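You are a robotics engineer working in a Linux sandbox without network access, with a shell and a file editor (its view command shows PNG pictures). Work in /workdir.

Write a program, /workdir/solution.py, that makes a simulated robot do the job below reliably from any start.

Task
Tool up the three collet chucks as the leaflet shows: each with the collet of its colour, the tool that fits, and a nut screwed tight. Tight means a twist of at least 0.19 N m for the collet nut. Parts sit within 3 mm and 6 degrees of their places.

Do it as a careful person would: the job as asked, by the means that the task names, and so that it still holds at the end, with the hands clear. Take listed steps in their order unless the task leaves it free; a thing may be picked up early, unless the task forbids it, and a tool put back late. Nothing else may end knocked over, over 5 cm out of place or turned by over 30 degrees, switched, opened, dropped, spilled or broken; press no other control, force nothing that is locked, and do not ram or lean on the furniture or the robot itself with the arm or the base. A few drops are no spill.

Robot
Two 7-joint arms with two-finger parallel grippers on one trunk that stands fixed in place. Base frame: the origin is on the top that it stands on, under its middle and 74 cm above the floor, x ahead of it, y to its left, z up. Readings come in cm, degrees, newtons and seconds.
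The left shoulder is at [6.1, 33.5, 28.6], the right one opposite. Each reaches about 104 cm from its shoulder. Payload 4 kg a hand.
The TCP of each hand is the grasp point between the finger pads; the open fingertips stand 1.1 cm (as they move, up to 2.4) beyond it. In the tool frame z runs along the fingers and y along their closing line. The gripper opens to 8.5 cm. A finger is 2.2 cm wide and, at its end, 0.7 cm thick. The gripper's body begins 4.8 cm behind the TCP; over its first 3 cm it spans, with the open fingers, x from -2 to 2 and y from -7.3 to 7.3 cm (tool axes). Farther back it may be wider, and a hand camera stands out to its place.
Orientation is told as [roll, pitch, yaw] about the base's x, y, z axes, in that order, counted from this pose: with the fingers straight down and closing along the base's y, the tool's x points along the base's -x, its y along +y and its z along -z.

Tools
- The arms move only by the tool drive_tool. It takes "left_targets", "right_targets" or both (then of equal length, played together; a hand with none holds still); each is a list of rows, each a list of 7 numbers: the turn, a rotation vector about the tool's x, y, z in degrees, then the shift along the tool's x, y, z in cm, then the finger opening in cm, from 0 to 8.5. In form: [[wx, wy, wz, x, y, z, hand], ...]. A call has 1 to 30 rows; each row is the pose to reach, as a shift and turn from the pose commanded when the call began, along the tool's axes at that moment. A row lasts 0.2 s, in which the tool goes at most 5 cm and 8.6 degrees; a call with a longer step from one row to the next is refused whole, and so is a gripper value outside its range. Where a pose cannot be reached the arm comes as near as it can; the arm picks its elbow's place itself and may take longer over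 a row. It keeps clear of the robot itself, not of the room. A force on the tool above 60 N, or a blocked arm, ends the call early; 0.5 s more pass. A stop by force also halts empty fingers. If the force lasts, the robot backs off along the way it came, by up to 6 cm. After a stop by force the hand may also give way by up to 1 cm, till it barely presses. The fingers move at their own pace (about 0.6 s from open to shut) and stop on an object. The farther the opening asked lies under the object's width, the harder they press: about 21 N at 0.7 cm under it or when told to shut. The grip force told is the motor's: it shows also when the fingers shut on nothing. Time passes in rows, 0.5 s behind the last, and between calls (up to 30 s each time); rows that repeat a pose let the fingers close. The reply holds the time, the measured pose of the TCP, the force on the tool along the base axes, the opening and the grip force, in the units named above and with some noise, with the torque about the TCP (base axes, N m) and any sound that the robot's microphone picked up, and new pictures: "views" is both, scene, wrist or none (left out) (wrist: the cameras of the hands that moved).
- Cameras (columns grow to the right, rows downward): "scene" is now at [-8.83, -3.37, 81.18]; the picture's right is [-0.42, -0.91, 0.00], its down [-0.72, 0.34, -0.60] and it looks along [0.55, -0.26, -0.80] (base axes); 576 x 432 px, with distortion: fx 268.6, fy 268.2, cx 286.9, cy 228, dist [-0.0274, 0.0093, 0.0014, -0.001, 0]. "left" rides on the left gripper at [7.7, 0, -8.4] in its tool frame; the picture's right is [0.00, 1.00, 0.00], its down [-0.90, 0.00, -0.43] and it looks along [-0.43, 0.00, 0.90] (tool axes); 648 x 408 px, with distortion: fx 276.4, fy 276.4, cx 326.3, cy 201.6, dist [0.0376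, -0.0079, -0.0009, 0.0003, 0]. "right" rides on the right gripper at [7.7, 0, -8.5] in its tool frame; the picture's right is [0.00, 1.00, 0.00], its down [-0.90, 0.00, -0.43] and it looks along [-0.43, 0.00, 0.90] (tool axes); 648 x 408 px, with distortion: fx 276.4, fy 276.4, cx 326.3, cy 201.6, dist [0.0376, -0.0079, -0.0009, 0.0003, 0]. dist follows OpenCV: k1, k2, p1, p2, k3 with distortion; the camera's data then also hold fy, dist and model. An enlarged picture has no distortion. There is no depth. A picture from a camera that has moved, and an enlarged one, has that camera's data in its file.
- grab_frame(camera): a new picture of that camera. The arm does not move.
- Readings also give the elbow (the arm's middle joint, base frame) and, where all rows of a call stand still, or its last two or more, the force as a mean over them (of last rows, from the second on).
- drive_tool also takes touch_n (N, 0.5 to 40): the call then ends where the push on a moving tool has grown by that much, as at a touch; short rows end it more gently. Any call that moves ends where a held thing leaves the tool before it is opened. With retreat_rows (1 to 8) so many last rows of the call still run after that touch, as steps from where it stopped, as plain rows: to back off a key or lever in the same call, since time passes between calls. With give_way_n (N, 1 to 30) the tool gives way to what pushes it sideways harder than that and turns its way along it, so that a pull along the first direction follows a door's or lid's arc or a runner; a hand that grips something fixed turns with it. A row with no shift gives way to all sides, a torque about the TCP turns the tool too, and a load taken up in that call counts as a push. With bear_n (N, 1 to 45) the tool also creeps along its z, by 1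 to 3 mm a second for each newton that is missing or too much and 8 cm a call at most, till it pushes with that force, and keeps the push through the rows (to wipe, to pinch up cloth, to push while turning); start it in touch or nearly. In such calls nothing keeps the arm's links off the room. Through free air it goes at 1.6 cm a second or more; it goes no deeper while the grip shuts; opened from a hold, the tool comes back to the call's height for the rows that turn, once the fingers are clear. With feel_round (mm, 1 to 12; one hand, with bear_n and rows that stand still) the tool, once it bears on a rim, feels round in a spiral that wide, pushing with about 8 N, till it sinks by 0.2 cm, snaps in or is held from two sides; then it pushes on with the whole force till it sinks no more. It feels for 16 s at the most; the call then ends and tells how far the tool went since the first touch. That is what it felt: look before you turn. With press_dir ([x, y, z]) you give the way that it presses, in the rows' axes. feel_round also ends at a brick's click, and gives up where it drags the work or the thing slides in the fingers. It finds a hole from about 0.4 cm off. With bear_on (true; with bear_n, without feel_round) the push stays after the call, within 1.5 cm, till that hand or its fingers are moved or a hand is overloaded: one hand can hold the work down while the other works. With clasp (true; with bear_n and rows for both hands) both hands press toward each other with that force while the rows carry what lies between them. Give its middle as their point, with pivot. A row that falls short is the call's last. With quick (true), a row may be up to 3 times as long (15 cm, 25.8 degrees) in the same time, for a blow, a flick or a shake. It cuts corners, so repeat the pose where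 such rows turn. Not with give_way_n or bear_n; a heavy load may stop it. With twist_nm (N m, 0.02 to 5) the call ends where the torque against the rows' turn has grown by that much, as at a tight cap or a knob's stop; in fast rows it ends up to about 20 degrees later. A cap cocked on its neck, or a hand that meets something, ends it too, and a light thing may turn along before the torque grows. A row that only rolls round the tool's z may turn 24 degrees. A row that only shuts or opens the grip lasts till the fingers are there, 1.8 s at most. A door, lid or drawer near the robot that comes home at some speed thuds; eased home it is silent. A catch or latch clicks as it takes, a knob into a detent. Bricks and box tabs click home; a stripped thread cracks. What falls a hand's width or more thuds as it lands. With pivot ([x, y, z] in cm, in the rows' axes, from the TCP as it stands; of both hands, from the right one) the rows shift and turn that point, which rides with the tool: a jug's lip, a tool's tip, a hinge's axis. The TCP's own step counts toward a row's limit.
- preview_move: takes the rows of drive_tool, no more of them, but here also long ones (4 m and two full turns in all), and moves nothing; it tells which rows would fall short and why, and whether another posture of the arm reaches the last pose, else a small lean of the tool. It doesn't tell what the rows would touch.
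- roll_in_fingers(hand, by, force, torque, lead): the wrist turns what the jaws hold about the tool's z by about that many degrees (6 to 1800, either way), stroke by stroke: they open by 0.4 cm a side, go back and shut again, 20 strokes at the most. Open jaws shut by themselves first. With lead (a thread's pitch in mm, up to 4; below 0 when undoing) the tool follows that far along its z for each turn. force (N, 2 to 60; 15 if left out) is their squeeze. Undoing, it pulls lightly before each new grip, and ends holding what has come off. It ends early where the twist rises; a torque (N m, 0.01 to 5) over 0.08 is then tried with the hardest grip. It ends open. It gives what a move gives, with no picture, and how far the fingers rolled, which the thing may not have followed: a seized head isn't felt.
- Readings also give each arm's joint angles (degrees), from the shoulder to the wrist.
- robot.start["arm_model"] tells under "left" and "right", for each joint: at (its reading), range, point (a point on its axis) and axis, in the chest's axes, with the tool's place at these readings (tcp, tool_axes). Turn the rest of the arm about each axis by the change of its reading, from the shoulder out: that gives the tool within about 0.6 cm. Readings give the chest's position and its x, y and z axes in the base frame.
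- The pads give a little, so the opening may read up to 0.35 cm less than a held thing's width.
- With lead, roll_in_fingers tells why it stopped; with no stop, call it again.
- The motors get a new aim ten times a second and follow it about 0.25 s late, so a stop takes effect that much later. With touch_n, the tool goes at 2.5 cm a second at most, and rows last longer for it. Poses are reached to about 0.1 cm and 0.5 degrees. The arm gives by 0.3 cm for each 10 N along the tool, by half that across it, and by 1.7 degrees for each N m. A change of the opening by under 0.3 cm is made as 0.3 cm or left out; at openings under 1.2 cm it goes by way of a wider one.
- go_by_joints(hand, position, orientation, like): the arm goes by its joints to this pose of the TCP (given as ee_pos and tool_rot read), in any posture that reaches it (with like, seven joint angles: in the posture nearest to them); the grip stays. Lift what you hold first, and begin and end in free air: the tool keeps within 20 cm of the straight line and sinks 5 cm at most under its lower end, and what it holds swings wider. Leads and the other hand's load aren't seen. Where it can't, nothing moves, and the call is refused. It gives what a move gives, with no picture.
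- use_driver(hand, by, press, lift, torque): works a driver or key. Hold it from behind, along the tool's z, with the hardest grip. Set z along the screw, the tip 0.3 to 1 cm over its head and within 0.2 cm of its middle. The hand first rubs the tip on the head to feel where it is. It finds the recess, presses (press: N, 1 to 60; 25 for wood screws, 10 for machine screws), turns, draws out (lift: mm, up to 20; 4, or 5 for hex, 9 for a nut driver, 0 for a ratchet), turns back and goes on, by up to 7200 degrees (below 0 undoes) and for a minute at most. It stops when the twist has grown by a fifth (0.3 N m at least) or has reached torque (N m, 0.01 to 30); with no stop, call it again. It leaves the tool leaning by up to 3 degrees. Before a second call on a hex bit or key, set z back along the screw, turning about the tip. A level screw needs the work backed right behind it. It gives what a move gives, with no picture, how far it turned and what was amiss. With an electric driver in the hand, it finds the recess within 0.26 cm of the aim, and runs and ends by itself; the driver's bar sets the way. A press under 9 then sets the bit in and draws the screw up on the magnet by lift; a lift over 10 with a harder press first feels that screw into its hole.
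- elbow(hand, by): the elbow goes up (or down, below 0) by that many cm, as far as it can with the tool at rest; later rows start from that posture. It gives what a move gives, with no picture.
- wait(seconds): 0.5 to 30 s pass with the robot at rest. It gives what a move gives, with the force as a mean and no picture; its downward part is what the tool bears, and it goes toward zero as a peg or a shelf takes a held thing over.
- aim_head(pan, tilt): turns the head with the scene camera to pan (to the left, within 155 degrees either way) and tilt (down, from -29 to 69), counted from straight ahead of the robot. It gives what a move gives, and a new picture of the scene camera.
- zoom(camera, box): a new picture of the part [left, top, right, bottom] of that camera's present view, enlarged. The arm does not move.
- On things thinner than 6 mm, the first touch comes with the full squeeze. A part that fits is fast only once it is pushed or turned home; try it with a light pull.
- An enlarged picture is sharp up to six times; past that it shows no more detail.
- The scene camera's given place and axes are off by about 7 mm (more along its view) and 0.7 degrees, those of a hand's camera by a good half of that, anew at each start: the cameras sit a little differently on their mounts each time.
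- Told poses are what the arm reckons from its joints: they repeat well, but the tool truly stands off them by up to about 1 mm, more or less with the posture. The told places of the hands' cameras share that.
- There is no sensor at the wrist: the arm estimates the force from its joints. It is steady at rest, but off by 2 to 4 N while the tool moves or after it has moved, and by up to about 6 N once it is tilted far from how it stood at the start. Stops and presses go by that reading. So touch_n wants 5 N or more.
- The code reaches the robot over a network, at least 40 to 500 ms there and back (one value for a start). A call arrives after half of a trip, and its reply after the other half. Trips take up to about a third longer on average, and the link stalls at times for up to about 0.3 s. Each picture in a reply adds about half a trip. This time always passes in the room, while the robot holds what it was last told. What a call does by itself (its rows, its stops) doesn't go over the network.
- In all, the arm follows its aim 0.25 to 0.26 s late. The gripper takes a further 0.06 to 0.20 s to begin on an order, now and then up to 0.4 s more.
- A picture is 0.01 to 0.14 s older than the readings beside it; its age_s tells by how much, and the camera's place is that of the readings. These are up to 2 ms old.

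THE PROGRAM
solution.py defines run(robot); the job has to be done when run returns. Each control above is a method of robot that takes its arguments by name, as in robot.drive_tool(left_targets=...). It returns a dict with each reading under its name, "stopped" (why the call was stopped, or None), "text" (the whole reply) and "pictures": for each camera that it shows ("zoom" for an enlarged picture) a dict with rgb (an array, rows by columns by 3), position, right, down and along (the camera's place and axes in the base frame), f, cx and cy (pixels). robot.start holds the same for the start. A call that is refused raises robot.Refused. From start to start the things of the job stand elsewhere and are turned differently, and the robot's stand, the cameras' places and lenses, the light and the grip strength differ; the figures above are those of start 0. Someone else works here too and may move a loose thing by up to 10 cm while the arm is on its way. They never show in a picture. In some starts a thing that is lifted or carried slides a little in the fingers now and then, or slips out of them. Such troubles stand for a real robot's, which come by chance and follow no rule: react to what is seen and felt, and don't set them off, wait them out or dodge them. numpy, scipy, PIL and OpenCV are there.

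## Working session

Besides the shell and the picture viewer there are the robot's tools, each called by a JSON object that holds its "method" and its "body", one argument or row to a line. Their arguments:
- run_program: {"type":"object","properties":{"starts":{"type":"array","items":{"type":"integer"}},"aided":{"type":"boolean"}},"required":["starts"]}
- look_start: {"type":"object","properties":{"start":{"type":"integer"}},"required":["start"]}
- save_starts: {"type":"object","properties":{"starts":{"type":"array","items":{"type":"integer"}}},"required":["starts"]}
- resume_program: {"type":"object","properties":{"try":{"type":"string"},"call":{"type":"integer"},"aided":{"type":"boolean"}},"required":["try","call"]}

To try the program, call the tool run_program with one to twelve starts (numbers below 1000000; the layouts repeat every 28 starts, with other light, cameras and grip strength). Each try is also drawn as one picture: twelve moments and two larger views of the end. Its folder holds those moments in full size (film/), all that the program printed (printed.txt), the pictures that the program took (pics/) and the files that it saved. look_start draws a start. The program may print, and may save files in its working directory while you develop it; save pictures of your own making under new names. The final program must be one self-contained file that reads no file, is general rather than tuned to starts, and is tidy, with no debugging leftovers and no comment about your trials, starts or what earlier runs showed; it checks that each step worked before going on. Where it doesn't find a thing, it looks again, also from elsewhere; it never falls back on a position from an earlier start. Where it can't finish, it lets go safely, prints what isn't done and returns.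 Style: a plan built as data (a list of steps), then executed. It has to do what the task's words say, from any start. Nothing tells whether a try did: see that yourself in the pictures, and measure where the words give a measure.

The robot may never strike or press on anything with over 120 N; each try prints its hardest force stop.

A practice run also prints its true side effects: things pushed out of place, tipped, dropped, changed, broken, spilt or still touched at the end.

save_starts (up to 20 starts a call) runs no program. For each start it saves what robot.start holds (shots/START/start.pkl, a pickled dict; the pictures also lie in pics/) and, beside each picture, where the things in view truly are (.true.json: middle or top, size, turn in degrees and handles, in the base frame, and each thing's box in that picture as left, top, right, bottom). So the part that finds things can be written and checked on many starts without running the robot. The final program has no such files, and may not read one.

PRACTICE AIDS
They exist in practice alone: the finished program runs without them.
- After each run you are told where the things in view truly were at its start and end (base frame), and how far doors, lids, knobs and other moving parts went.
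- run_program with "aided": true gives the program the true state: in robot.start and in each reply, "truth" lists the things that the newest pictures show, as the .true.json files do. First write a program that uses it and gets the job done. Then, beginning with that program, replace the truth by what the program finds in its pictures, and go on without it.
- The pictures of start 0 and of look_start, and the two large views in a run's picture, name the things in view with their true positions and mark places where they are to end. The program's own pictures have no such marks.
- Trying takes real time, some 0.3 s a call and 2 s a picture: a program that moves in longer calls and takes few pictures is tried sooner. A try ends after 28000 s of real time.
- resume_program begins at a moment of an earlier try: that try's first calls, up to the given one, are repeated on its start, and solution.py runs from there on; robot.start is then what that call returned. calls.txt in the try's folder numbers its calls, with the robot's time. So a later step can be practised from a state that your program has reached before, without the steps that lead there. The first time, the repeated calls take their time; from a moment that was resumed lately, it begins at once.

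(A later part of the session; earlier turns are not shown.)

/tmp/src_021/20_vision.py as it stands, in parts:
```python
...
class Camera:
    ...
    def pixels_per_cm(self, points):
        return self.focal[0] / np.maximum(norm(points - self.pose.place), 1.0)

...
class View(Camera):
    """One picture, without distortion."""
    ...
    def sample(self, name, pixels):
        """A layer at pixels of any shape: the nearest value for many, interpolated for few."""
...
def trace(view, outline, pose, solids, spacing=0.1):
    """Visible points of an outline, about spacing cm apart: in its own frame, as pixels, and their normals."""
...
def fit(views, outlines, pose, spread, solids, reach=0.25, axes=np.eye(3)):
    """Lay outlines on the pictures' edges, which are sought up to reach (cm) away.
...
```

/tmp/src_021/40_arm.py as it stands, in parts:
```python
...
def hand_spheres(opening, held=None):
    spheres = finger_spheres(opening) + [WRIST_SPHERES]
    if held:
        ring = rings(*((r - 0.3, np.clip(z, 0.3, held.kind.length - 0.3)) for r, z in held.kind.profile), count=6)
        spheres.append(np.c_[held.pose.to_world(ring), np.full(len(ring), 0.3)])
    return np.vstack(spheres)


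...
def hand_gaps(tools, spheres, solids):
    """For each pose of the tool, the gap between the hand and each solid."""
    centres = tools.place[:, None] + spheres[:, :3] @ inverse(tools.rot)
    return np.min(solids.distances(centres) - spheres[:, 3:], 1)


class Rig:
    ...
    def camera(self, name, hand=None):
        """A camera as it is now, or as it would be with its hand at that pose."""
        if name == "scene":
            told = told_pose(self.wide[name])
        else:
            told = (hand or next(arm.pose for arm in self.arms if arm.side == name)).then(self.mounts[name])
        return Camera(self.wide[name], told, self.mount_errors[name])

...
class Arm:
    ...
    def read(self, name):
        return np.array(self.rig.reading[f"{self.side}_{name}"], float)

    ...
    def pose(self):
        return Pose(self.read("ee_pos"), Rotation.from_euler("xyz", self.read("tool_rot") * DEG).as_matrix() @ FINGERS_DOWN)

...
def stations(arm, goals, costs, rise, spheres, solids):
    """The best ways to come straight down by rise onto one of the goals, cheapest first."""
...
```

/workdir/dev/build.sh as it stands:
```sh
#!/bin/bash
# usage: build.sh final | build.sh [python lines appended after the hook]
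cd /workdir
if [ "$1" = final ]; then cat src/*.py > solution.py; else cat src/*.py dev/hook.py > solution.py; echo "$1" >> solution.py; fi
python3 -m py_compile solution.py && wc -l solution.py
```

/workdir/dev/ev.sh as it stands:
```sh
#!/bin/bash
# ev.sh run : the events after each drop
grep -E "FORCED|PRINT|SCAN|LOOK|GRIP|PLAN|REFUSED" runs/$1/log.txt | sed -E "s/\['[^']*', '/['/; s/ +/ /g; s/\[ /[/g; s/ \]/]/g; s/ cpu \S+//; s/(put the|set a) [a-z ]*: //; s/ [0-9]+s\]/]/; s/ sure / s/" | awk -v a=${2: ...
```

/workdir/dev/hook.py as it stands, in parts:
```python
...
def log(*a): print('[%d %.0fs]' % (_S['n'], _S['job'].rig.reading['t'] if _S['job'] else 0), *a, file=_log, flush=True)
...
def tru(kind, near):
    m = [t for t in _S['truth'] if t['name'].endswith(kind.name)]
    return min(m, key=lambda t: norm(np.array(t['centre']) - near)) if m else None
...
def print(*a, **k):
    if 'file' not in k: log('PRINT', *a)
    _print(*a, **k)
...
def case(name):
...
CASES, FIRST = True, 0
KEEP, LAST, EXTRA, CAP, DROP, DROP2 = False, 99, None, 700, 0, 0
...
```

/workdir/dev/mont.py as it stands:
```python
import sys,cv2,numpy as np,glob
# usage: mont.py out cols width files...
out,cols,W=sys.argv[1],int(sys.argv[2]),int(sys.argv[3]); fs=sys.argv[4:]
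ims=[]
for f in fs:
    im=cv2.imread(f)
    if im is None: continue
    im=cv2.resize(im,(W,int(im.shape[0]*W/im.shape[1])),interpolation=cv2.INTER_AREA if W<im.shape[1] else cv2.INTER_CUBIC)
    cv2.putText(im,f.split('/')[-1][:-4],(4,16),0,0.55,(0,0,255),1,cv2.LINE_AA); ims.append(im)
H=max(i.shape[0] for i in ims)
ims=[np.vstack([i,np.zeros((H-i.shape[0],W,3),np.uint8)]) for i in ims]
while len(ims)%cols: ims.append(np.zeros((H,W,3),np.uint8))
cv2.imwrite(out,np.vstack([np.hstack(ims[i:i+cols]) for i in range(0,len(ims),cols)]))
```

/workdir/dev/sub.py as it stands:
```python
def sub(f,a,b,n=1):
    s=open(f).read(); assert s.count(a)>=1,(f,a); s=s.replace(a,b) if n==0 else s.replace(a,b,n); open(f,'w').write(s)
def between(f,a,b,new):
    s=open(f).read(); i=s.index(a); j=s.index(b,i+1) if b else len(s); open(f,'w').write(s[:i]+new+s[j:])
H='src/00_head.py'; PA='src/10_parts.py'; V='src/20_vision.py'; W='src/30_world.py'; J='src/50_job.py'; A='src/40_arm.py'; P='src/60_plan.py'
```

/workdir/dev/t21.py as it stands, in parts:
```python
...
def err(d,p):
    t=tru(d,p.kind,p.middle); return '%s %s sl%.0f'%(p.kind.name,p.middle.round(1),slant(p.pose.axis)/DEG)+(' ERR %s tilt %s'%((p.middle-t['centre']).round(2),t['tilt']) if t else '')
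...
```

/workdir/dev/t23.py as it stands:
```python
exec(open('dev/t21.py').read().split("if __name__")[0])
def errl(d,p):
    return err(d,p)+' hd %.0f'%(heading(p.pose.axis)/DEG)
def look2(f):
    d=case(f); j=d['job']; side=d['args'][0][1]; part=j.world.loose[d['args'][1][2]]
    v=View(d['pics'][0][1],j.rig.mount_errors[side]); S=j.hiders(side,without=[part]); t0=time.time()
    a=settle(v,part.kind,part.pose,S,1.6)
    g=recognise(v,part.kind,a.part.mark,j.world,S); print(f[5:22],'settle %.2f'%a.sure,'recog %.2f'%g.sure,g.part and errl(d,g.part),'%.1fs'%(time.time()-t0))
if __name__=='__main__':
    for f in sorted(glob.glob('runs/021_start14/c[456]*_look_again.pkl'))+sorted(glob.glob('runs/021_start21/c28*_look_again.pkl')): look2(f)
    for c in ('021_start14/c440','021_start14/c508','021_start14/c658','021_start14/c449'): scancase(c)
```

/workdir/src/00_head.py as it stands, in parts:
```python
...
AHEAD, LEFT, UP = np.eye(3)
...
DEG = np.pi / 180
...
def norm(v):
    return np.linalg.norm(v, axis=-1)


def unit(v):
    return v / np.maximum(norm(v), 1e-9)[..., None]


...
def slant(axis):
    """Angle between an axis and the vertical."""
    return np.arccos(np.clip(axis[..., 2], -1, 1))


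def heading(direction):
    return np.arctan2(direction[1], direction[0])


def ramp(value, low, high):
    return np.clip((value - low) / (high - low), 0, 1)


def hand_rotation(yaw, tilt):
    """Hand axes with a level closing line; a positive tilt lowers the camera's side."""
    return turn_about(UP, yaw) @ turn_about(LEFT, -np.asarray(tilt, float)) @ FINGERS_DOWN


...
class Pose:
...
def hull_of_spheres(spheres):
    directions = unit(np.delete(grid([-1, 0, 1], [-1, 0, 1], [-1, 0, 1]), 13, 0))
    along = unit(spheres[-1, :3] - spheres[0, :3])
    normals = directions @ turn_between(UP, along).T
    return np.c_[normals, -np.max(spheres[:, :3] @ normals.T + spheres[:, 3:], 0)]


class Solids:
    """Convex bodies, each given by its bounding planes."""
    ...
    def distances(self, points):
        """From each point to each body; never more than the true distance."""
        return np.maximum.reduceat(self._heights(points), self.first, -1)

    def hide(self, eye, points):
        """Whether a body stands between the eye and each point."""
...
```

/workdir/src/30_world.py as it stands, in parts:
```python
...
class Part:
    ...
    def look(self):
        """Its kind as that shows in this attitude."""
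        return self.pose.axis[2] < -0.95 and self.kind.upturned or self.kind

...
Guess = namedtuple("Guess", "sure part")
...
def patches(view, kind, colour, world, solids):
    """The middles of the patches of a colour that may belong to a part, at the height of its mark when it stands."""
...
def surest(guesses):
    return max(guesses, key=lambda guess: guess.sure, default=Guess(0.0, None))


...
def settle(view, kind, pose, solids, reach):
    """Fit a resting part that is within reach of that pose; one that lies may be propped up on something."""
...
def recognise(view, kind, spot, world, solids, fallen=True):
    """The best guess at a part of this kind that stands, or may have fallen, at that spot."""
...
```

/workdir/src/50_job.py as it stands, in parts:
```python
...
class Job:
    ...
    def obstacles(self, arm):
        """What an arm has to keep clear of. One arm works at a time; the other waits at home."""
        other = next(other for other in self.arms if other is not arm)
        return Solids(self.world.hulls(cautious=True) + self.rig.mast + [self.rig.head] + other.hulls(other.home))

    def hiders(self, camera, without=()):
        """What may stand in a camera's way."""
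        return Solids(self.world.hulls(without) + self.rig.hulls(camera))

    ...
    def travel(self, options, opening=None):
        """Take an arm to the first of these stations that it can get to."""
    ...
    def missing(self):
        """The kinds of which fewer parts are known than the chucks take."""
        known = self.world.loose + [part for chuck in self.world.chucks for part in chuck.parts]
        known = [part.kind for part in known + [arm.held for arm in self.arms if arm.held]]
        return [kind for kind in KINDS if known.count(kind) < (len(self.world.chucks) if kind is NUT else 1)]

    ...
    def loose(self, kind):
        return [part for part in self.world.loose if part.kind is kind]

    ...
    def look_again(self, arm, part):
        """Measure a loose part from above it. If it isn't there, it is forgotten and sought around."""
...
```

View /tmp/m.jpg

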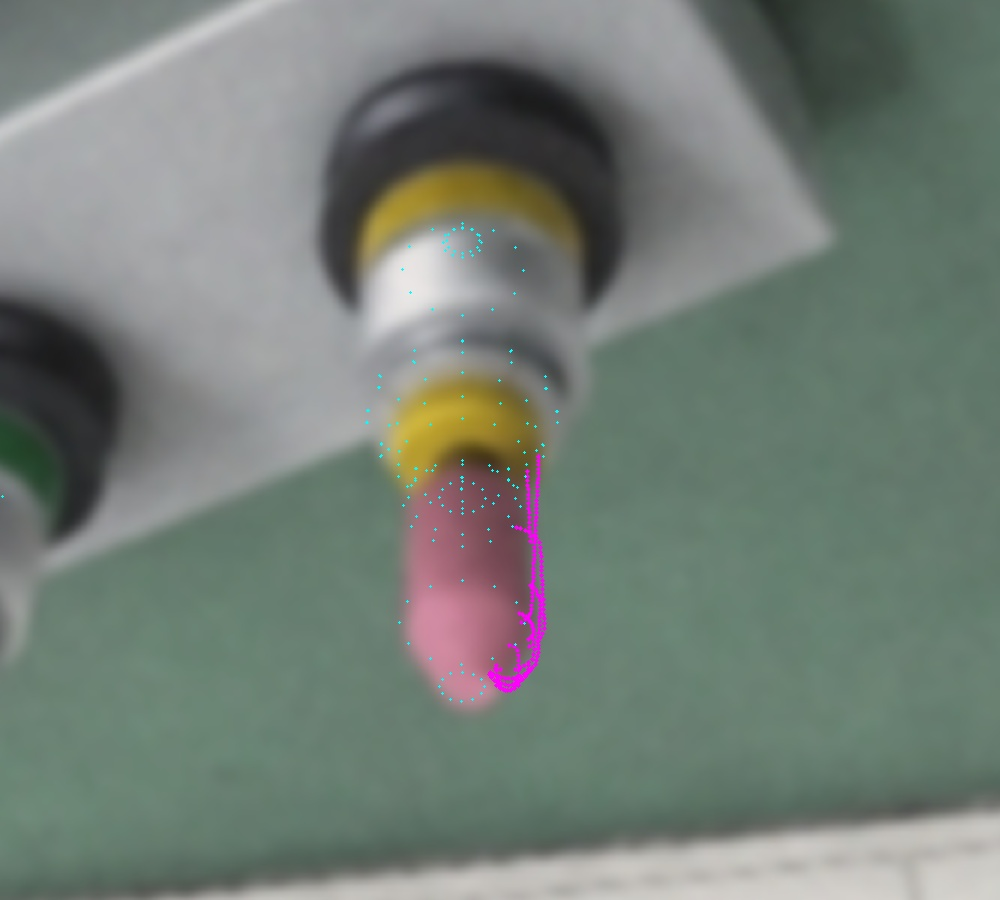

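```bash
cd /workdir; python3 - <<'E'
exec(open('dev/sub.py').read())
between(W,"    return surest(Guess(sure - 0.015 * rank, part)","def sitting",'''    # A slight lean along the line of sight fits an upright part as well, so it has to fit clearly better.
    return surest(Guess(sure - 0.015 * rank - 0.1 * (part.leans and not part.lies), part)
                  for rank, (sure, part) in enumerate(guesses)
                  if solids.distances(part.mark).min() > 0.45 * kind.radius and not solids.hide(view.pose.place, part.mark))


''')
E
cat > dev/t24.py <<'E'
exec(open('dev/t23.py').read().split("if __name__")[0])
import sys
from multiprocessing import Pool
def one(f):
    d=case(f); j=d['job']; side=d['args'][0][1]; part=j.world.loose[d['args'][1][2]]; arm=next(a for a in j.arms if a.side==side)
    if not d['pics']: return None
    j.rig.zoom=lambda *a: View(d['pics'][0][1],j.rig.mount_errors[side]); j.forget=lambda *a: None
    t=tru(d,part.kind,part.middle)
    if not t: return None
    near=norm(part.middle-t['centre'])
    ok=j.look_again(arm,part); e=norm(part.middle-t['centre']); sl=slant(part.pose.axis)/DEG
    bad=(ok and (e>0.45 or min(abs(sl-t['tilt']),abs(180-sl-t['tilt']))>7)) or (not ok and near<1.5)
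    return bad,'%s ok=%s near %.1f %s'%(f[5:22],ok,near,errl(d,part))
if __name__=='__main__':
    fs=sorted(sum((glob.glob('runs/%s*/c*_look_again.pkl'%r) for r in sys.argv[1:]),[]))
    with Pool(6) as p: R=[r for r in p.map(one,fs,4) if r]
    print(len(R),'cases'); [print(s) for b,s in R if b]
E
nproc; OMP_NUM_THREADS=1 OPENBLAS_NUM_THREADS=1 python3 dev/t24.py 015 016 021
```

```text
2Traceback (most recent call last):
  File "/workdir/dev/t24.py", line 1, in <module>
    exec(open('dev/t23.py').read().split("if __name__")[0])
    ~~~~^^^^^^^^^^^^^^^^^^^^^^^^^^^^^^^^^^^^^^^^^^^^^^^^^^^
  File "<string>", line 1
    exec(open('dev/t21.py').read().split("
                                         ^
SyntaxError: unterminated string literal (detected at line 1)
```

```bash
cd /workdir; python3 - <<'E'
s=open('dev/t24.py').read().split('\n',1)[1]
open('dev/t24.py','w').write('''exec(open('dev/t21.py').read().split("if __name__")[0])
def errl(d,p): return err(d,p)+' hd %.0f'%(heading(p.pose.axis)/DEG)
'''+s.replace('Pool(6)','Pool(2)'))
E
OMP_NUM_THREADS=1 OPENBLAS_NUM_THREADS=1 python3 dev/t24.py 015 016 021
```

```text
261 cases
016_start16/c656_ ok=True near 1.9 deburring brush [29.3 -7.   1.6] sl64 ERR [-0.03 -1.04  0.89] tilt 86 hd -95
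021_start14/c064_ ok=False near 0.4 yellow collet [ 23.6 -23.4   1.7] sl180 ERR [ 0.14 -0.34  0.  ] tilt 180 hd 0
021_start14/c089_ ok=False near 0.3 yellow collet [ 23.7 -23.4   1.7] sl180 ERR [ 0.2  -0.27  0.  ] tilt 180 hd 0
021_start14/c099_ ok=False near 0.4 yellow collet [ 23.8 -23.3   1.7] sl180 ERR [ 0.32 -0.24  0.  ] tilt 180 hd 0
021_start14/c109_ ok=False near 0.4 yellow collet [ 23.8 -23.4   1.7] sl180 ERR [ 0.31 -0.26  0.  ] tilt 180 hd 0
021_start21/c284_ ok=True near 0.3 edge finder [24.  -7.1  3.9] sl0 ERR [-0.25 -0.02  0.  ] tilt 8 hd 0
```

```bash
cd /workdir; W=140 dev/ev.sh 021_start14 40 135 | head -30; cd runs/021_start14; ls o0[6-9]*look* o1[0-3]*look*; python3 ../../dev/mont.py /tmp/m.jpg 3 480 $(ls o0[6-9]*look* o1[0-3]*look* | head -6)
```

```text
[41] GRIP True yellow collet [25.25 -25.87 1.7] sl0.0 ERR [-0.05 0.03 0.] tilt 0 s0.88 [-0.04 -0. 4.17]
[42] FORCED DROP yellow collet
[45] PRINT the yellow collet slipped out of the fingers
[61] SCAN scene ['yellow collet [23.64 -23.44 1.7] sl180.0 ERR [0.14 -0.34 0.] tilt 180'] missing []
[61] PLAN yellow collet [23.64 -23.44 1.7] sl180.0 ERR [0.14 -0.34 0.] tilt 180 right cost 7.9 tilt 38
[68] SCAN right ['edge finder [24.54 -7.31 3.9] sl0.0 ERR [0.04 -0.31 0.] tilt 0'] missing ['yellow collet']
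[68] LOOK False yellow collet [23.64 -23.44 1.7] sl180.0 ERR [0.14 -0.34 0.] tilt 180 s0.05
[83] SCAN scene ['edge finder [24.54 -7.31 3.9] sl0.0 ERR [0.04 -0.31 0.] tilt 0'] missing ['yellow collet']
[87] SCAN right ['yellow collet [23.7 -23.37 1.7] sl180.0 ERR [0.2 -0.27 0.] tilt 180'] missing []
[87] PLAN yellow collet [23.7 -23.37 1.7] sl180.0 ERR [0.2 -0.27 0.] tilt 180 right cost 7.1 tilt 38
[93] SCAN right ['edge finder [24.54 -7.31 3.9] sl0.0 ERR [0.04 -0.31 0.] tilt 0'] missing ['yellow collet']
[93] LOOK False yellow collet [23.7 -23.37 1.7] sl180.0 ERR [0.2 -0.27 0.] tilt 180 s0.05
[97] SCAN right ['yellow collet [23.82 -23.34 1.7] sl180.0 ERR [0.32 -0.24 0.] tilt 180'] missing []
[97] PLAN yellow collet [23.82 -23.34 1.7] sl180.0 ERR [0.32 -0.24 0.] tilt 180 right cost 7.1 tilt 38
[103] SCAN right ['edge finder [24.54 -7.31 3.9] sl0.0 ERR [0.04 -0.31 0.] tilt 0'] missing ['yellow collet']
[103] LOOK False yellow collet [23.82 -23.34 1.7] sl180.0 ERR [0.32 -0.24 0.] tilt 180 s0.05
[107] SCAN right ['yellow collet [23.81 -23.36 1.7] sl180.0 ERR [0.31 -0.26 0.] tilt 180'] missing []
[107] PLAN yellow collet [23.81 -23.36 1.7] sl180.0 ERR [0.31 -0.26 0.] tilt 180 right cost 7.1 tilt 38
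[113] SCAN right ['edge finder [24.54 -7.31 3.9] sl0.0 ERR [0.04 -0.31 0.] tilt 0'] missing ['yellow collet']
[113] LOOK False yellow collet [23.81 -23.36 1.7] sl180.0 ERR [0.31 -0.26 0.] tilt 180 s0.06
[117] SCAN right ['yellow collet [23.81 -23.35 1.7] sl180.0 ERR [0.31 -0.25 0.] tilt 180'] missing []
[117] PLAN yellow collet [23.81 -23.35 1.7] sl180.0 ERR [0.31 -0.25 0.] tilt 180 right cost 7.1 tilt 38
[120] LOOK True yellow collet [23.58 -23.14 1.7] sl180.0 ERR [0.08 -0.04 0.] tilt 180 s0.49
[124] GRIP True yellow collet [23.58 -23.14 1.7] sl180.0 ERR [-0.02 -0.04 0.] tilt 179 s0.35 [-0.91 0. 0.03]
[125] REFUSED go_by_joints was refused: it found no way there; nothing moved {'hand': 'right', 'position': array([53., -27., 11.]), 'orienta
[131] PLAN yellow collet [53.01 -25.99 1.88] sl82.2 ERR [-0.49 0.11 0.78] tilt 83 right cost 2.9 tilt 22
[135] LOOK True yellow collet [53.53 -26.21 1.19] sl80.4 ERR [0.03 -0.11 0.09] tilt 83 s0.88
o068_look.jpg
o093_look.jpg
o103_look.jpg
o113_look.jpg
o120_look.jpg
o135_look.jpg
```

View /tmp/m.jpg

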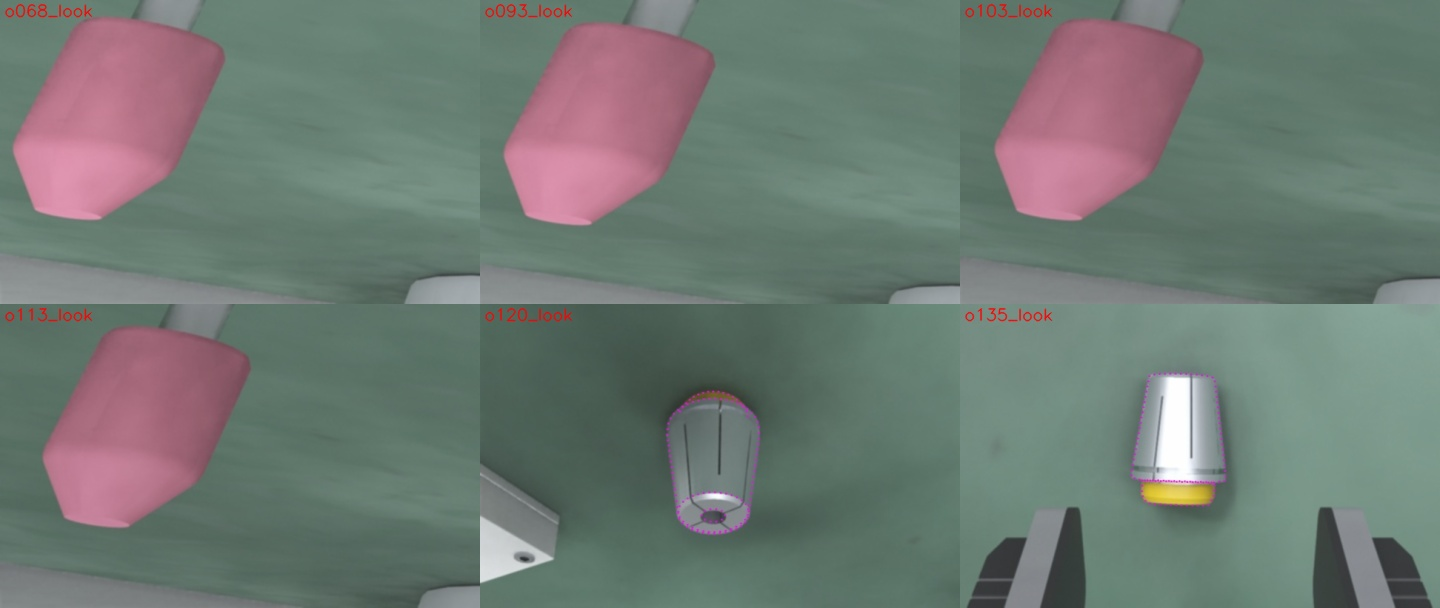

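```bash
cd /workdir; python3 - <<'E'
exec(open('dev/t21.py').read().split("if __name__")[0])
d=case(glob.glob('runs/021_start14/c064_look_again.pkl')[0]); j=d['job']
print([(k,p['rgb'].shape) for k,p in d['pics']]); part=j.world.loose[d['args'][1][2]]
arm=j.arms[0]; print(arm.pose.place, arm.read('tool_rot'), j.rig.camera('right').pose.place)
ims=[cv2.resize(p['rgb'][...,::-1],(648,408)) for k,p in d['pics'][:2]]
cv2.imwrite('/tmp/m.jpg',np.hstack(ims))
E
```

```text
[({'camera': 'right', 'box': [219, 76, 438, 214]}, (411, 648, 3)), ({'camera': 'right'}, (408, 648, 3)), ({'camera': 'right', 'box': [221, 83, 427, 212]}, (411, 648, 3)), ({'camera': 'right', 'box': [0, 207, 108, 275]}, (411, 648, 3))]
[ 24.23 -23.83   9.75] [  0.  -38.1 150.1] [ 34.88 -29.71  11.78]
```

View /tmp/m.jpg

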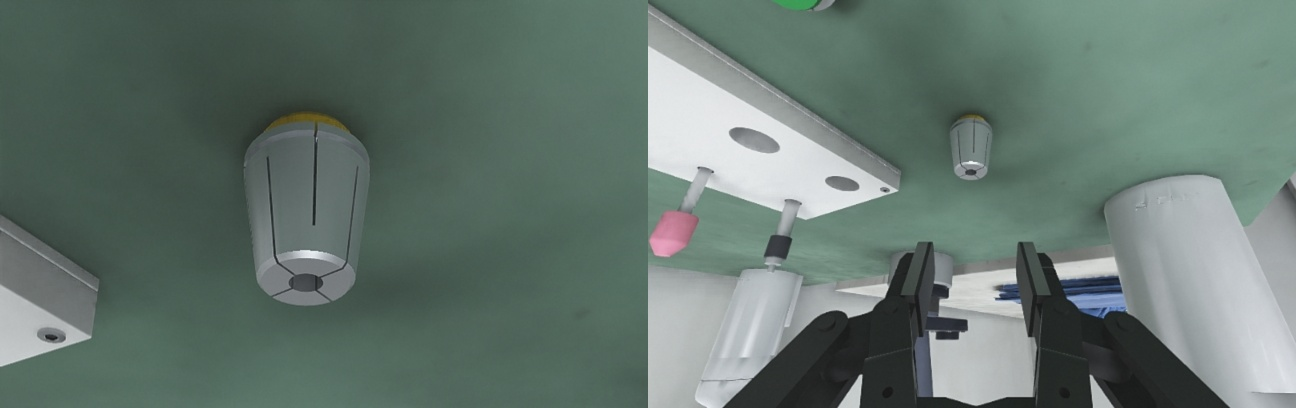

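```bash
cd /workdir; sed -n 52,98p src/20_vision.py; cat > dev/t25.py <<'E'
exec(open('dev/t21.py').read().split("if __name__")[0])
for f in sorted(glob.glob('runs/0[12]*/c*_look_again.pkl')+glob.glob('runs/0[12]*/c*_grip.pkl')):
    d=L(f); q=[a for a in d['args'] if a[0]=='part'][0]
    if 'collet' not in q[1][0] or q[1][1][1][2,2]>-0.95 or not d['pics']: continue
    d=case(f); j=d['job']; side=d['args'][0][1]; part=j.world.loose[q[2]]
    v=View(d['pics'][0][1],j.rig.mount_errors[side]); S=j.hiders(side,without=[part])
    a=settle(v,part.kind,part.pose,S,1.6); p=a.part
    _,found,vis=fit([v],p.look.outlines,p.pose,[1,1,0,0,0,0],S)
    _, pixels, normals = trace(v, p.look.outlines[0], p.pose, S); scale = normals * v.pixels_per_cm(p.middle)
    i,o=(v.sample("is pale", pixels + depth * scale).mean() for depth in (-0.2, 0.35))
    print(f[5:27],'%.2f'%a.sure,err(d,p)[-38:],found,vis,'in %.2f out %.2f'%(i,o))
E
python3 dev/t25.py
```

```text
                                               rgb.shape[1::-1], cv2.CV_32FC1)
            rgb = cv2.remap(rgb, *maps, cv2.INTER_LINEAR, borderMode=cv2.BORDER_REPLICATE)
        self.rgb = cv2.GaussianBlur(rgb.astype(np.float32), (0, 0), 1.0)
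        self.layers = {}

    def layer(self, name):
        if name not in self.layers:
            make = self._membership if name.startswith("is ") else self._cue
            self.layers[name] = np.asarray(make(name), np.float32)
        return self.layers[name]

    def _cue(self, name):
        """A picture that steps by about one at the edge of a thing."""
        r, g, b = np.moveaxis(self.rgb, -1, 0)
        return {"yellow": lambda: (np.minimum(r, g) - b) / 70,
                "green": lambda: (g - r) / 45,
                "red": lambda: (r - g) / 70,
                "pink": lambda: (r - g) / 55,
                "blue": lambda: (b - r) / 55,
                "dark": lambda: (r + b - 2.5 * g) / 40,
                "black": lambda: self.layer("grey") - np.maximum(r, g) / 70,
                "bright": lambda: np.maximum(r, g) / 50,
                "plain": lambda: (r + b - 2 * g) / 25,
                "grey": lambda: ramp(np.log((g + 6) ** 2 / (r + 6) / (b + 6)), 0.4, 0),
                "any": lambda: np.dstack([self.rgb / 45, self.layer("grey")])}[name]()

    def _membership(self, name):
        """From zero to one, how well each pixel fits a colour."""
        r, g, b = np.moveaxis(self.rgb, -1, 0)
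        over_red, over_blue = np.log((g + 6) / (r + 6)), np.log((g + 6) / (b + 6))
        green, cool = over_red + over_blue, over_red - over_blue
        tinted = ramp(np.abs(cool), 0.35, 0.5)
        bench = ramp(green, 0.13, 0.21) * ramp(green, 0.7, 0.55) * (1 - tinted)
        light = g / (np.median(g[bench > 0.5]) if np.mean(bench > 0.5) > 0.03 else 115.0)
        dark = ramp(light, 0.5, 0.38)
        return {"is bench": lambda: bench * (1 - dark),
                "is dark": lambda: (np.maximum(dark, ramp(green, 0.14, 0.06) * ramp(light, 0.85, 0.65))
                                    * (1 - tinted) * ramp(green, 0.7, 0.55) * ramp(green, -0.4, -0.25)),
                "is pale": lambda: ramp(green, 0.2, 0.12) * ramp(np.abs(cool), 0.35, 0.25) * ramp(light, 0.6, 0.9),
                "is yellow": lambda: (ramp(over_blue, 0.35, 0.55) * ramp(over_red, 0.12, 0.04)
                                      * ramp(over_red, -0.55, -0.4)),
                "is green": lambda: ramp(green, 0.48, 0.66) * ramp(over_red, 0.25, 0.35) * ramp(over_blue, 0.12, 0.2),
                "is red": lambda: ramp(over_red, -0.25, -0.45) * ramp(over_blue, 0.4, 0.3),
                "is pink": lambda: (ramp(over_red, -0.18, -0.3) * ramp(over_red, -0.9, -0.7)
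                                    * ramp(over_blue, 0.12, 0.02)),
                "is blue": lambda: ramp(cool, 0.22, 0.34) * ramp(over_blue, -0.05, -0.13)}[name]()

019_start16/c012_look_ 0.70 7] sl180 ERR [0.1  0.08 0.  ] tilt 180 [ 33  20 101  18] [ 47  25 102  27] in 0.81 out 0.22
019_start16/c015_grip. 0.45 7] sl180 ERR [0.23 0.08 0.  ] tilt 180 [ 42  22 107  21] [ 42  22 110  30] in 0.98 out 0.85
019_start16/c033_look_ 0.63 7] sl180 ERR [0.05 0.04 0.  ] tilt 180 [ 33  16 101  18] [ 47  25 102  27] in 0.81 out 0.25
019_start16/c098_look_ 0.53 7] sl180 ERR [0.05 0.06 0.  ] tilt 180 [ 30  15 101  18] [ 47  25 102  27] in 0.81 out 0.22
019_start16/c162_look_ 0.70 7] sl180 ERR [0.09 0.05 0.  ] tilt 180 [ 34  23 102  18] [ 47  25 102  27] in 0.81 out 0.23
019_start16/c165_grip. 0.52 sl180 ERR [ 0.59 -0.05  0.  ] tilt 180 [34 22 92 20] [ 42  22 111  30] in 1.00 out 0.84
021_start14/c064_look_ 0.18 sl180 ERR [ 0.06 -0.01  0.  ] tilt 180 [ 24   5 101  16] [ 46  15 101  26] in 1.00 out 0.28
021_start14/c089_look_ 0.40 sl180 ERR [ 0.08 -0.03  0.  ] tilt 180 [ 26   8 101  15] [ 46  15 101  26] in 1.00 out 0.28
021_start14/c099_look_ 0.38 sl180 ERR [ 0.07 -0.02  0.  ] tilt 180 [ 25   8 101  16] [ 46  15 101  26] in 1.00 out 0.28
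021_start14/c109_look_ 0.38 sl180 ERR [ 0.09 -0.07  0.  ] tilt 180 [ 25   8 101  16] [ 46  15 101  26] in 1.00 out 0.27
021_start14/c119_look_ 0.45 sl180 ERR [ 0.08 -0.04  0.  ] tilt 180 [ 26   9 101  16] [ 46  15 101  26] in 1.00 out 0.29
021_start14/c122_grip. 0.35 sl180 ERR [-0.   -0.05  0.  ] tilt 179 [ 33   8 105  27] [ 41  13 109  31] in 0.97 out 0.82
021_start21/c161_look_ 0.54 7] sl180 ERR [0.01 0.05 0.  ] tilt 180 [28 16 98 15] [ 48  26 102  27] in 0.82 out 0.00
021_start21/c164_grip. 0.64 7] sl180 ERR [0.08 0.09 0.  ] tilt 180 [ 39  21 101  19] [ 42  22 111  31] in 0.99 out 0.77
021_start22/c062_look_ 0.50 sl180 ERR [-0.01  0.07  0.  ] tilt 180 [29  9 96 13] [ 48  15 103  26] in 1.00 out 0.00
021_start22/c065_grip. 0.17 sl180 ERR [ 0.02 -0.03  0.  ] tilt 179 [ 27   4 107  16] [ 42  13 110  31] in 0.98 out 0.81
```

```bash
cd /workdir; python3 - <<'E'
exec(open('dev/sub.py').read())
between(W,"    coloured = min(found[0]","def surest",'''    if part.look is not kind:  # Pale rings are common; that of an upturned collet has its bore and its cone.
        ring, bore, cone = found[:3] / np.maximum(visible[:3], [25, 15, 70])
        return Guess(cone * (np.sum(inside) / max(len(inside), 25) + ring + bore) / 3 * ramp(bore, 0, 0.3), part)
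    coloured = min(found[0], 0.2 * len(pixels) + 2 * np.sum(inside - outside)) / max(visible[0], 25)
    lacking = visible[1:].sum() * ramp(found[1:].sum() / max(visible[1:].sum(), 1), 0.75, 0.1)
    return Guess(coloured * (1 - lacking / max(visible.sum(), 1)), part)


''')
E
python3 dev/t25.py | cut -c1-28 | paste - - - -
cat > dev/t26.py <<'E'
exec(open('dev/t21.py').read().split("if __name__")[0])
from multiprocessing import Pool
def one(f):
    d=L(f); 
    if int(f.split('/c')[1][:3])<40 and '019' not in f: return []
    d=case(f); j=d['job']; cam=d['args'][0][1]; out=[]
    ks=[k for k in j.missing() if k.upturned]
    if not ks or not d['pics']: return []
    S=j.hiders(cam); kind=ks[0]
    for k,p in d['pics']:
        v=View(p,j.rig.mount_errors[cam])
        for s in patches(v,kind,'pale',j.world,S):
            g=recognise(v,kind,s,j.world,S)
            if g.sure>0.35 and g.part.look is not kind: out.append('%s %s %.2f %s'%(f[5:22],cam,g.sure,err(d,g.part)))
    return out
if __name__=='__main__':
    fs=sorted(glob.glob('runs/021*/c*_scan.pkl')+glob.glob('runs/019*/c*_scan.pkl'))
    with Pool(2) as p: R=sum(p.map(one,fs,2),[])
    for r in R: print(r)
E
time OMP_NUM_THREADS=1 OPENBLAS_NUM_THREADS=1 python3 dev/t26.py | cut -c1-125 | head -50
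```

```text
019_start16/c012_look_ 0.76 	019_start16/c015_grip. 0.97 	019_start16/c033_look_ 0.71 	019_start16/c098_look_ 0.67 
019_start16/c162_look_ 0.81 	019_start16/c165_grip. 0.78 	021_start14/c064_look_ 0.61 	021_start14/c089_look_ 0.70 
021_start14/c099_look_ 0.69 	021_start14/c109_look_ 0.69 	021_start14/c119_look_ 0.71 	021_start14/c122_grip. 0.74 
021_start21/c161_look_ 0.66 	021_start21/c164_grip. 0.86 	021_start22/c062_look_ 0.68 	021_start22/c065_grip. 0.54 
019_start16/c009_ scene 0.88 red collet [ 20.9 -26.2   1.7] sl180 ERR [ 0.15 -0.13  0.  ] tilt 180
019_start16/c029_ scene 0.83 red collet [ 20.2 -26.2   1.7] sl180 ERR [ 0.12 -0.16  0.  ] tilt 180
019_start16/c035_ right 0.72 red collet [ 20.2 -26.    1.7] sl180 ERR [0.06 0.04 0.  ] tilt 180
019_start16/c050_ right 0.88 red collet [ 20.2 -26.1   1.7] sl180 ERR [ 0.1  -0.09  0.  ] tilt 180
019_start16/c053_ right 0.75 red collet [ 20.1 -26.1   1.7] sl180 ERR [ 0.02 -0.06  0.  ] tilt 180
019_start16/c058_ right 0.64 red collet [ 20.2 -25.9   1.7] sl180 ERR [0.15 0.07 0.  ] tilt 180
019_start16/c066_ right 0.71 red collet [ 20.3 -26.2   1.7] sl180 ERR [ 0.2  -0.17  0.  ] tilt 180
019_start16/c094_ scene 0.85 red collet [ 20.2 -26.2   1.7] sl180 ERR [ 0.12 -0.16  0.  ] tilt 180
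019_start16/c100_ right 0.69 red collet [ 20.1 -25.9   1.7] sl180 ERR [0.04 0.06 0.  ] tilt 180
019_start16/c115_ right 0.94 red collet [ 20.2 -26.1   1.7] sl180 ERR [ 0.12 -0.06  0.  ] tilt 180
019_start16/c118_ right 0.73 red collet [ 20.1 -26.1   1.7] sl180 ERR [ 0.01 -0.08  0.  ] tilt 180
019_start16/c123_ right 0.65 red collet [ 20.2 -25.9   1.7] sl180 ERR [0.15 0.07 0.  ] tilt 180
019_start16/c130_ right 0.72 red collet [ 20.2 -26.2   1.7] sl180 ERR [ 0.15 -0.16  0.  ] tilt 180
019_start16/c158_ scene 0.85 red collet [ 20.2 -26.2   1.7] sl180 ERR [ 0.12 -0.16  0.  ] tilt 180
021_start14/c059_ scene 0.90 yellow collet [ 23.6 -23.4   1.7] sl180 ERR [ 0.14 -0.34  0.  ] tilt 180
021_start14/c066_ right 0.61 yellow collet [ 23.5 -23.1   1.7] sl180 ERR [ 0.05 -0.    0.  ] tilt 180
021_start14/c086_ right 0.91 yellow collet [ 23.7 -23.4   1.7] sl180 ERR [ 0.2  -0.27  0.  ] tilt 180
021_start14/c091_ right 0.68 yellow collet [ 23.6 -23.1   1.7] sl180 ERR [ 0.08 -0.03  0.  ] tilt 180
021_start14/c096_ right 0.87 yellow collet [ 23.8 -23.3   1.7] sl180 ERR [ 0.32 -0.24  0.  ] tilt 180
021_start14/c101_ right 0.72 yellow collet [ 23.6 -23.1   1.7] sl180 ERR [ 0.07 -0.03  0.  ] tilt 180
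021_start14/c106_ right 0.82 yellow collet [ 23.8 -23.4   1.7] sl180 ERR [ 0.31 -0.26  0.  ] tilt 180
021_start14/c111_ right 0.72 yellow collet [ 23.6 -23.2   1.7] sl180 ERR [ 0.09 -0.07  0.  ] tilt 180
021_start14/c116_ right 0.85 yellow collet [ 23.8 -23.3   1.7] sl180 ERR [ 0.31 -0.25  0.  ] tilt 180
021_start21/c157_ scene 0.93 red collet [ 18.8 -29.4   1.7] sl180 ERR [0.07 0.05 0.  ] tilt 180
021_start22/c057_ scene 0.89 yellow collet [ 36.5 -31.2   1.7] sl180 ERR [-0.12  0.03  0.  ] tilt 180
real	0m16.710s
user	0m25.113s
sys	0m0.915s
```

```bash
cd /workdir; cat > /tmp/probe.txt <<'E'
def probe(job):
    rig = job.rig
    for arm in job.arms:
        for col in ((6.1, -33.5), (6.1, 33.5)):
            col = np.array([*col, 0])
            own = col[1] * arm.chain.shoulder[1] > 0
            d = unit(np.array([1, -np.sign(col[1]) * 0.9, 0]))
            for tilt in (0, 30, 50, -30, -50):
                rot0 = [hand_rotation(heading(d) + a, tilt * DEG) for a in (0, np.pi)]
                rot0 = max(rot0, key=lambda r: -r[:, 2] @ d + 0.01 * r[:, 0] @ d)
                far = Pose(col + 20 * d + 9 * UP, rot0)
                sol = job.obstacles(arm)
                opts = stations(arm, far[None], np.zeros(1), 0, hand_spheres(3), sol)
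                if not opts: log('NOOPT', arm.side, own, tilt); continue
                try: job.travel(opts, 3.0)
                except Trouble as t: log('NOWAY', arm.side, own, tilt, t); continue
                rs = np.arange(19, 4, -1.0)
                rows = [[0, 0, 0, *(arm.pose.rot.T @ (col + r * d + 9 * UP - arm.pose.place)), 3.0] for r in rs]
                r = rig.robot.preview_move(**{arm.side + '_targets': rows})
                log('PREVIEW', arm.side, 'own' if own else 'other', tilt, r['text'][:420])
                gaps = [hand_gaps(Pose(col + r * d + 9 * UP, rot0)[None], hand_spheres(3), Solids([hull_of_spheres(np.array([[*col, 4.8], [*col[:2], 28.6, 4.8]]))]))[0, 0] for r in rs]
                log('GAPS', np.round(gaps, 1))
        break
LAST = 0; EXTRA = probe; CASES = False
E
dev/build.sh "$(cat /tmp/probe.txt)"
```

```text
2059 solution.py
```

{"method": "run_program", "body": {
  "starts": [1],
  "aided": true
}}

```text
start 1: the program ran to its end; ended at 55 s after 18 calls; force stops 0; side effects: none; picture: runs/022_start1/film.png
truly, at the start (base frame, cm): yellow collet middle [60.1, -17.9, 1.7], turned -174.0 degrees; grinding point middle [30.0, -7.0, 3.9], turned 0.0 degrees; green collet middle [29.9, -13.0, 2.1], turned -22.0 degrees; deburring brush middle [35.5, -7.0, 3.9], turned 0.0 degrees; red collet middle [31.3, -24.5, 1.7], turned 83.0 degrees; edge finder middle [24.5, -7.0, 3.9], turned 0.0 degrees; collet nut middle [60.0, -25.3, 1.0], turned 29.0 degrees; collet nut middle [80.6, -11.2, 1.0], turned -82.0 degrees; collet nut middle [71.2, -26.9, 1.0], turned -28.0 degrees; leaflet middle [57.5, 11.2, 13.3], turned 10.0 degrees
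truly, at the end (base frame, cm): yellow collet middle [60.1, -17.9, 1.7], turned -174.0 degrees; grinding point middle [30.0, -7.0, 3.9], turned 0.0 degrees; green collet middle [29.9, -13.0, 2.1], turned -22.0 degrees; deburring brush middle [35.5, -7.0, 3.9], turned 0.0 degrees; red collet middle [31.3, -24.5, 1.7], turned 83.0 degrees; edge finder middle [24.5, -7.0, 3.9], turned 0.0 degrees; collet nut middle [60.0, -25.3, 1.0], turned 29.0 degrees; collet nut middle [80.6, -11.2, 1.0], turned -82.0 degrees; collet nut middle [71.2, -26.9, 1.0], turned -28.0 degrees; leaflet middle [57.5, 11.2, 13.3], turned 10.0 degrees
All three chucks are tooled up.
```

```bash
cd /workdir; grep -E "PREVIEW|GAPS|NOOPT|NOWAY|REFUSED|Error" runs/022_start1/log.txt | cut -c1-420
```

```text
[4 7s] NOOPT right True 0
[7 21s] PREVIEW right own 30 right hand would fall short: row 13, 14, 15 (row 13: joint 4 at its end (1 is at the shoulder); short by 0.8 cm and 0.0 degrees; no clear posture reaches the last pose from here)
[7 21s] GAPS [12.  11.  10.   9.   8.   7.   6.   5.   4.   3.   2.   1.   0.  -0.8 -1.6]
[8 23s] PREVIEW right own 50 right hand would fall short: row 13, 14, 15 (row 13: the arm would meet the robot's body; short by 1.1 cm and 0.0 degrees; no clear posture reaches the last pose from here)
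[8 23s] GAPS [11.7 10.7  9.7  8.7  7.7  6.7  5.7  4.7  3.7  2.7  1.7  0.7 -0.2 -1.1 -1.8]
[9 33s] PREVIEW right own -30 right hand would fall short: row 12, 13, 14, 15 (row 12: the arm would meet the robot's body; short by 1.0 cm and 0.0 degrees; no clear posture reaches the last pose from here)
[9 33s] GAPS [ 8.7  7.7  6.7  5.7  4.7  3.7  2.7  1.7  0.8 -0.2 -1.2 -2.2 -3.2 -4.2 -5.2]
[10 35s] PREVIEW right own -50 right hand would fall short: row 13, 14, 15 (row 13: the arm would meet the robot's body; short by 1.1 cm and 0.0 degrees; no clear posture reaches the last pose from here)
[10 35s] GAPS [11.7 10.7  9.7  8.7  7.7  6.7  5.7  4.7  3.7  2.7  1.7  0.7 -0.2 -1.1 -1.8]
[13 54s] PREVIEW right other 0 right hand would fall short: row 10, 11, 12, 13, 14, 15 (row 10: the arm would meet the robot's body; short by 1.2 cm and 0.0 degrees; no clear posture reaches the last pose from here)
[13 54s] GAPS [ 6.9  6.1  5.2  4.2  3.2  2.2  1.2  0.2 -0.8 -1.8 -2.8 -3.8 -4.8 -5.8 -6.8]
[13 54s] NOOPT right False 30
[13 54s] NOOPT right False 50
[13 54s] NOOPT right False -30
[13 54s] NOOPT right False -50
```

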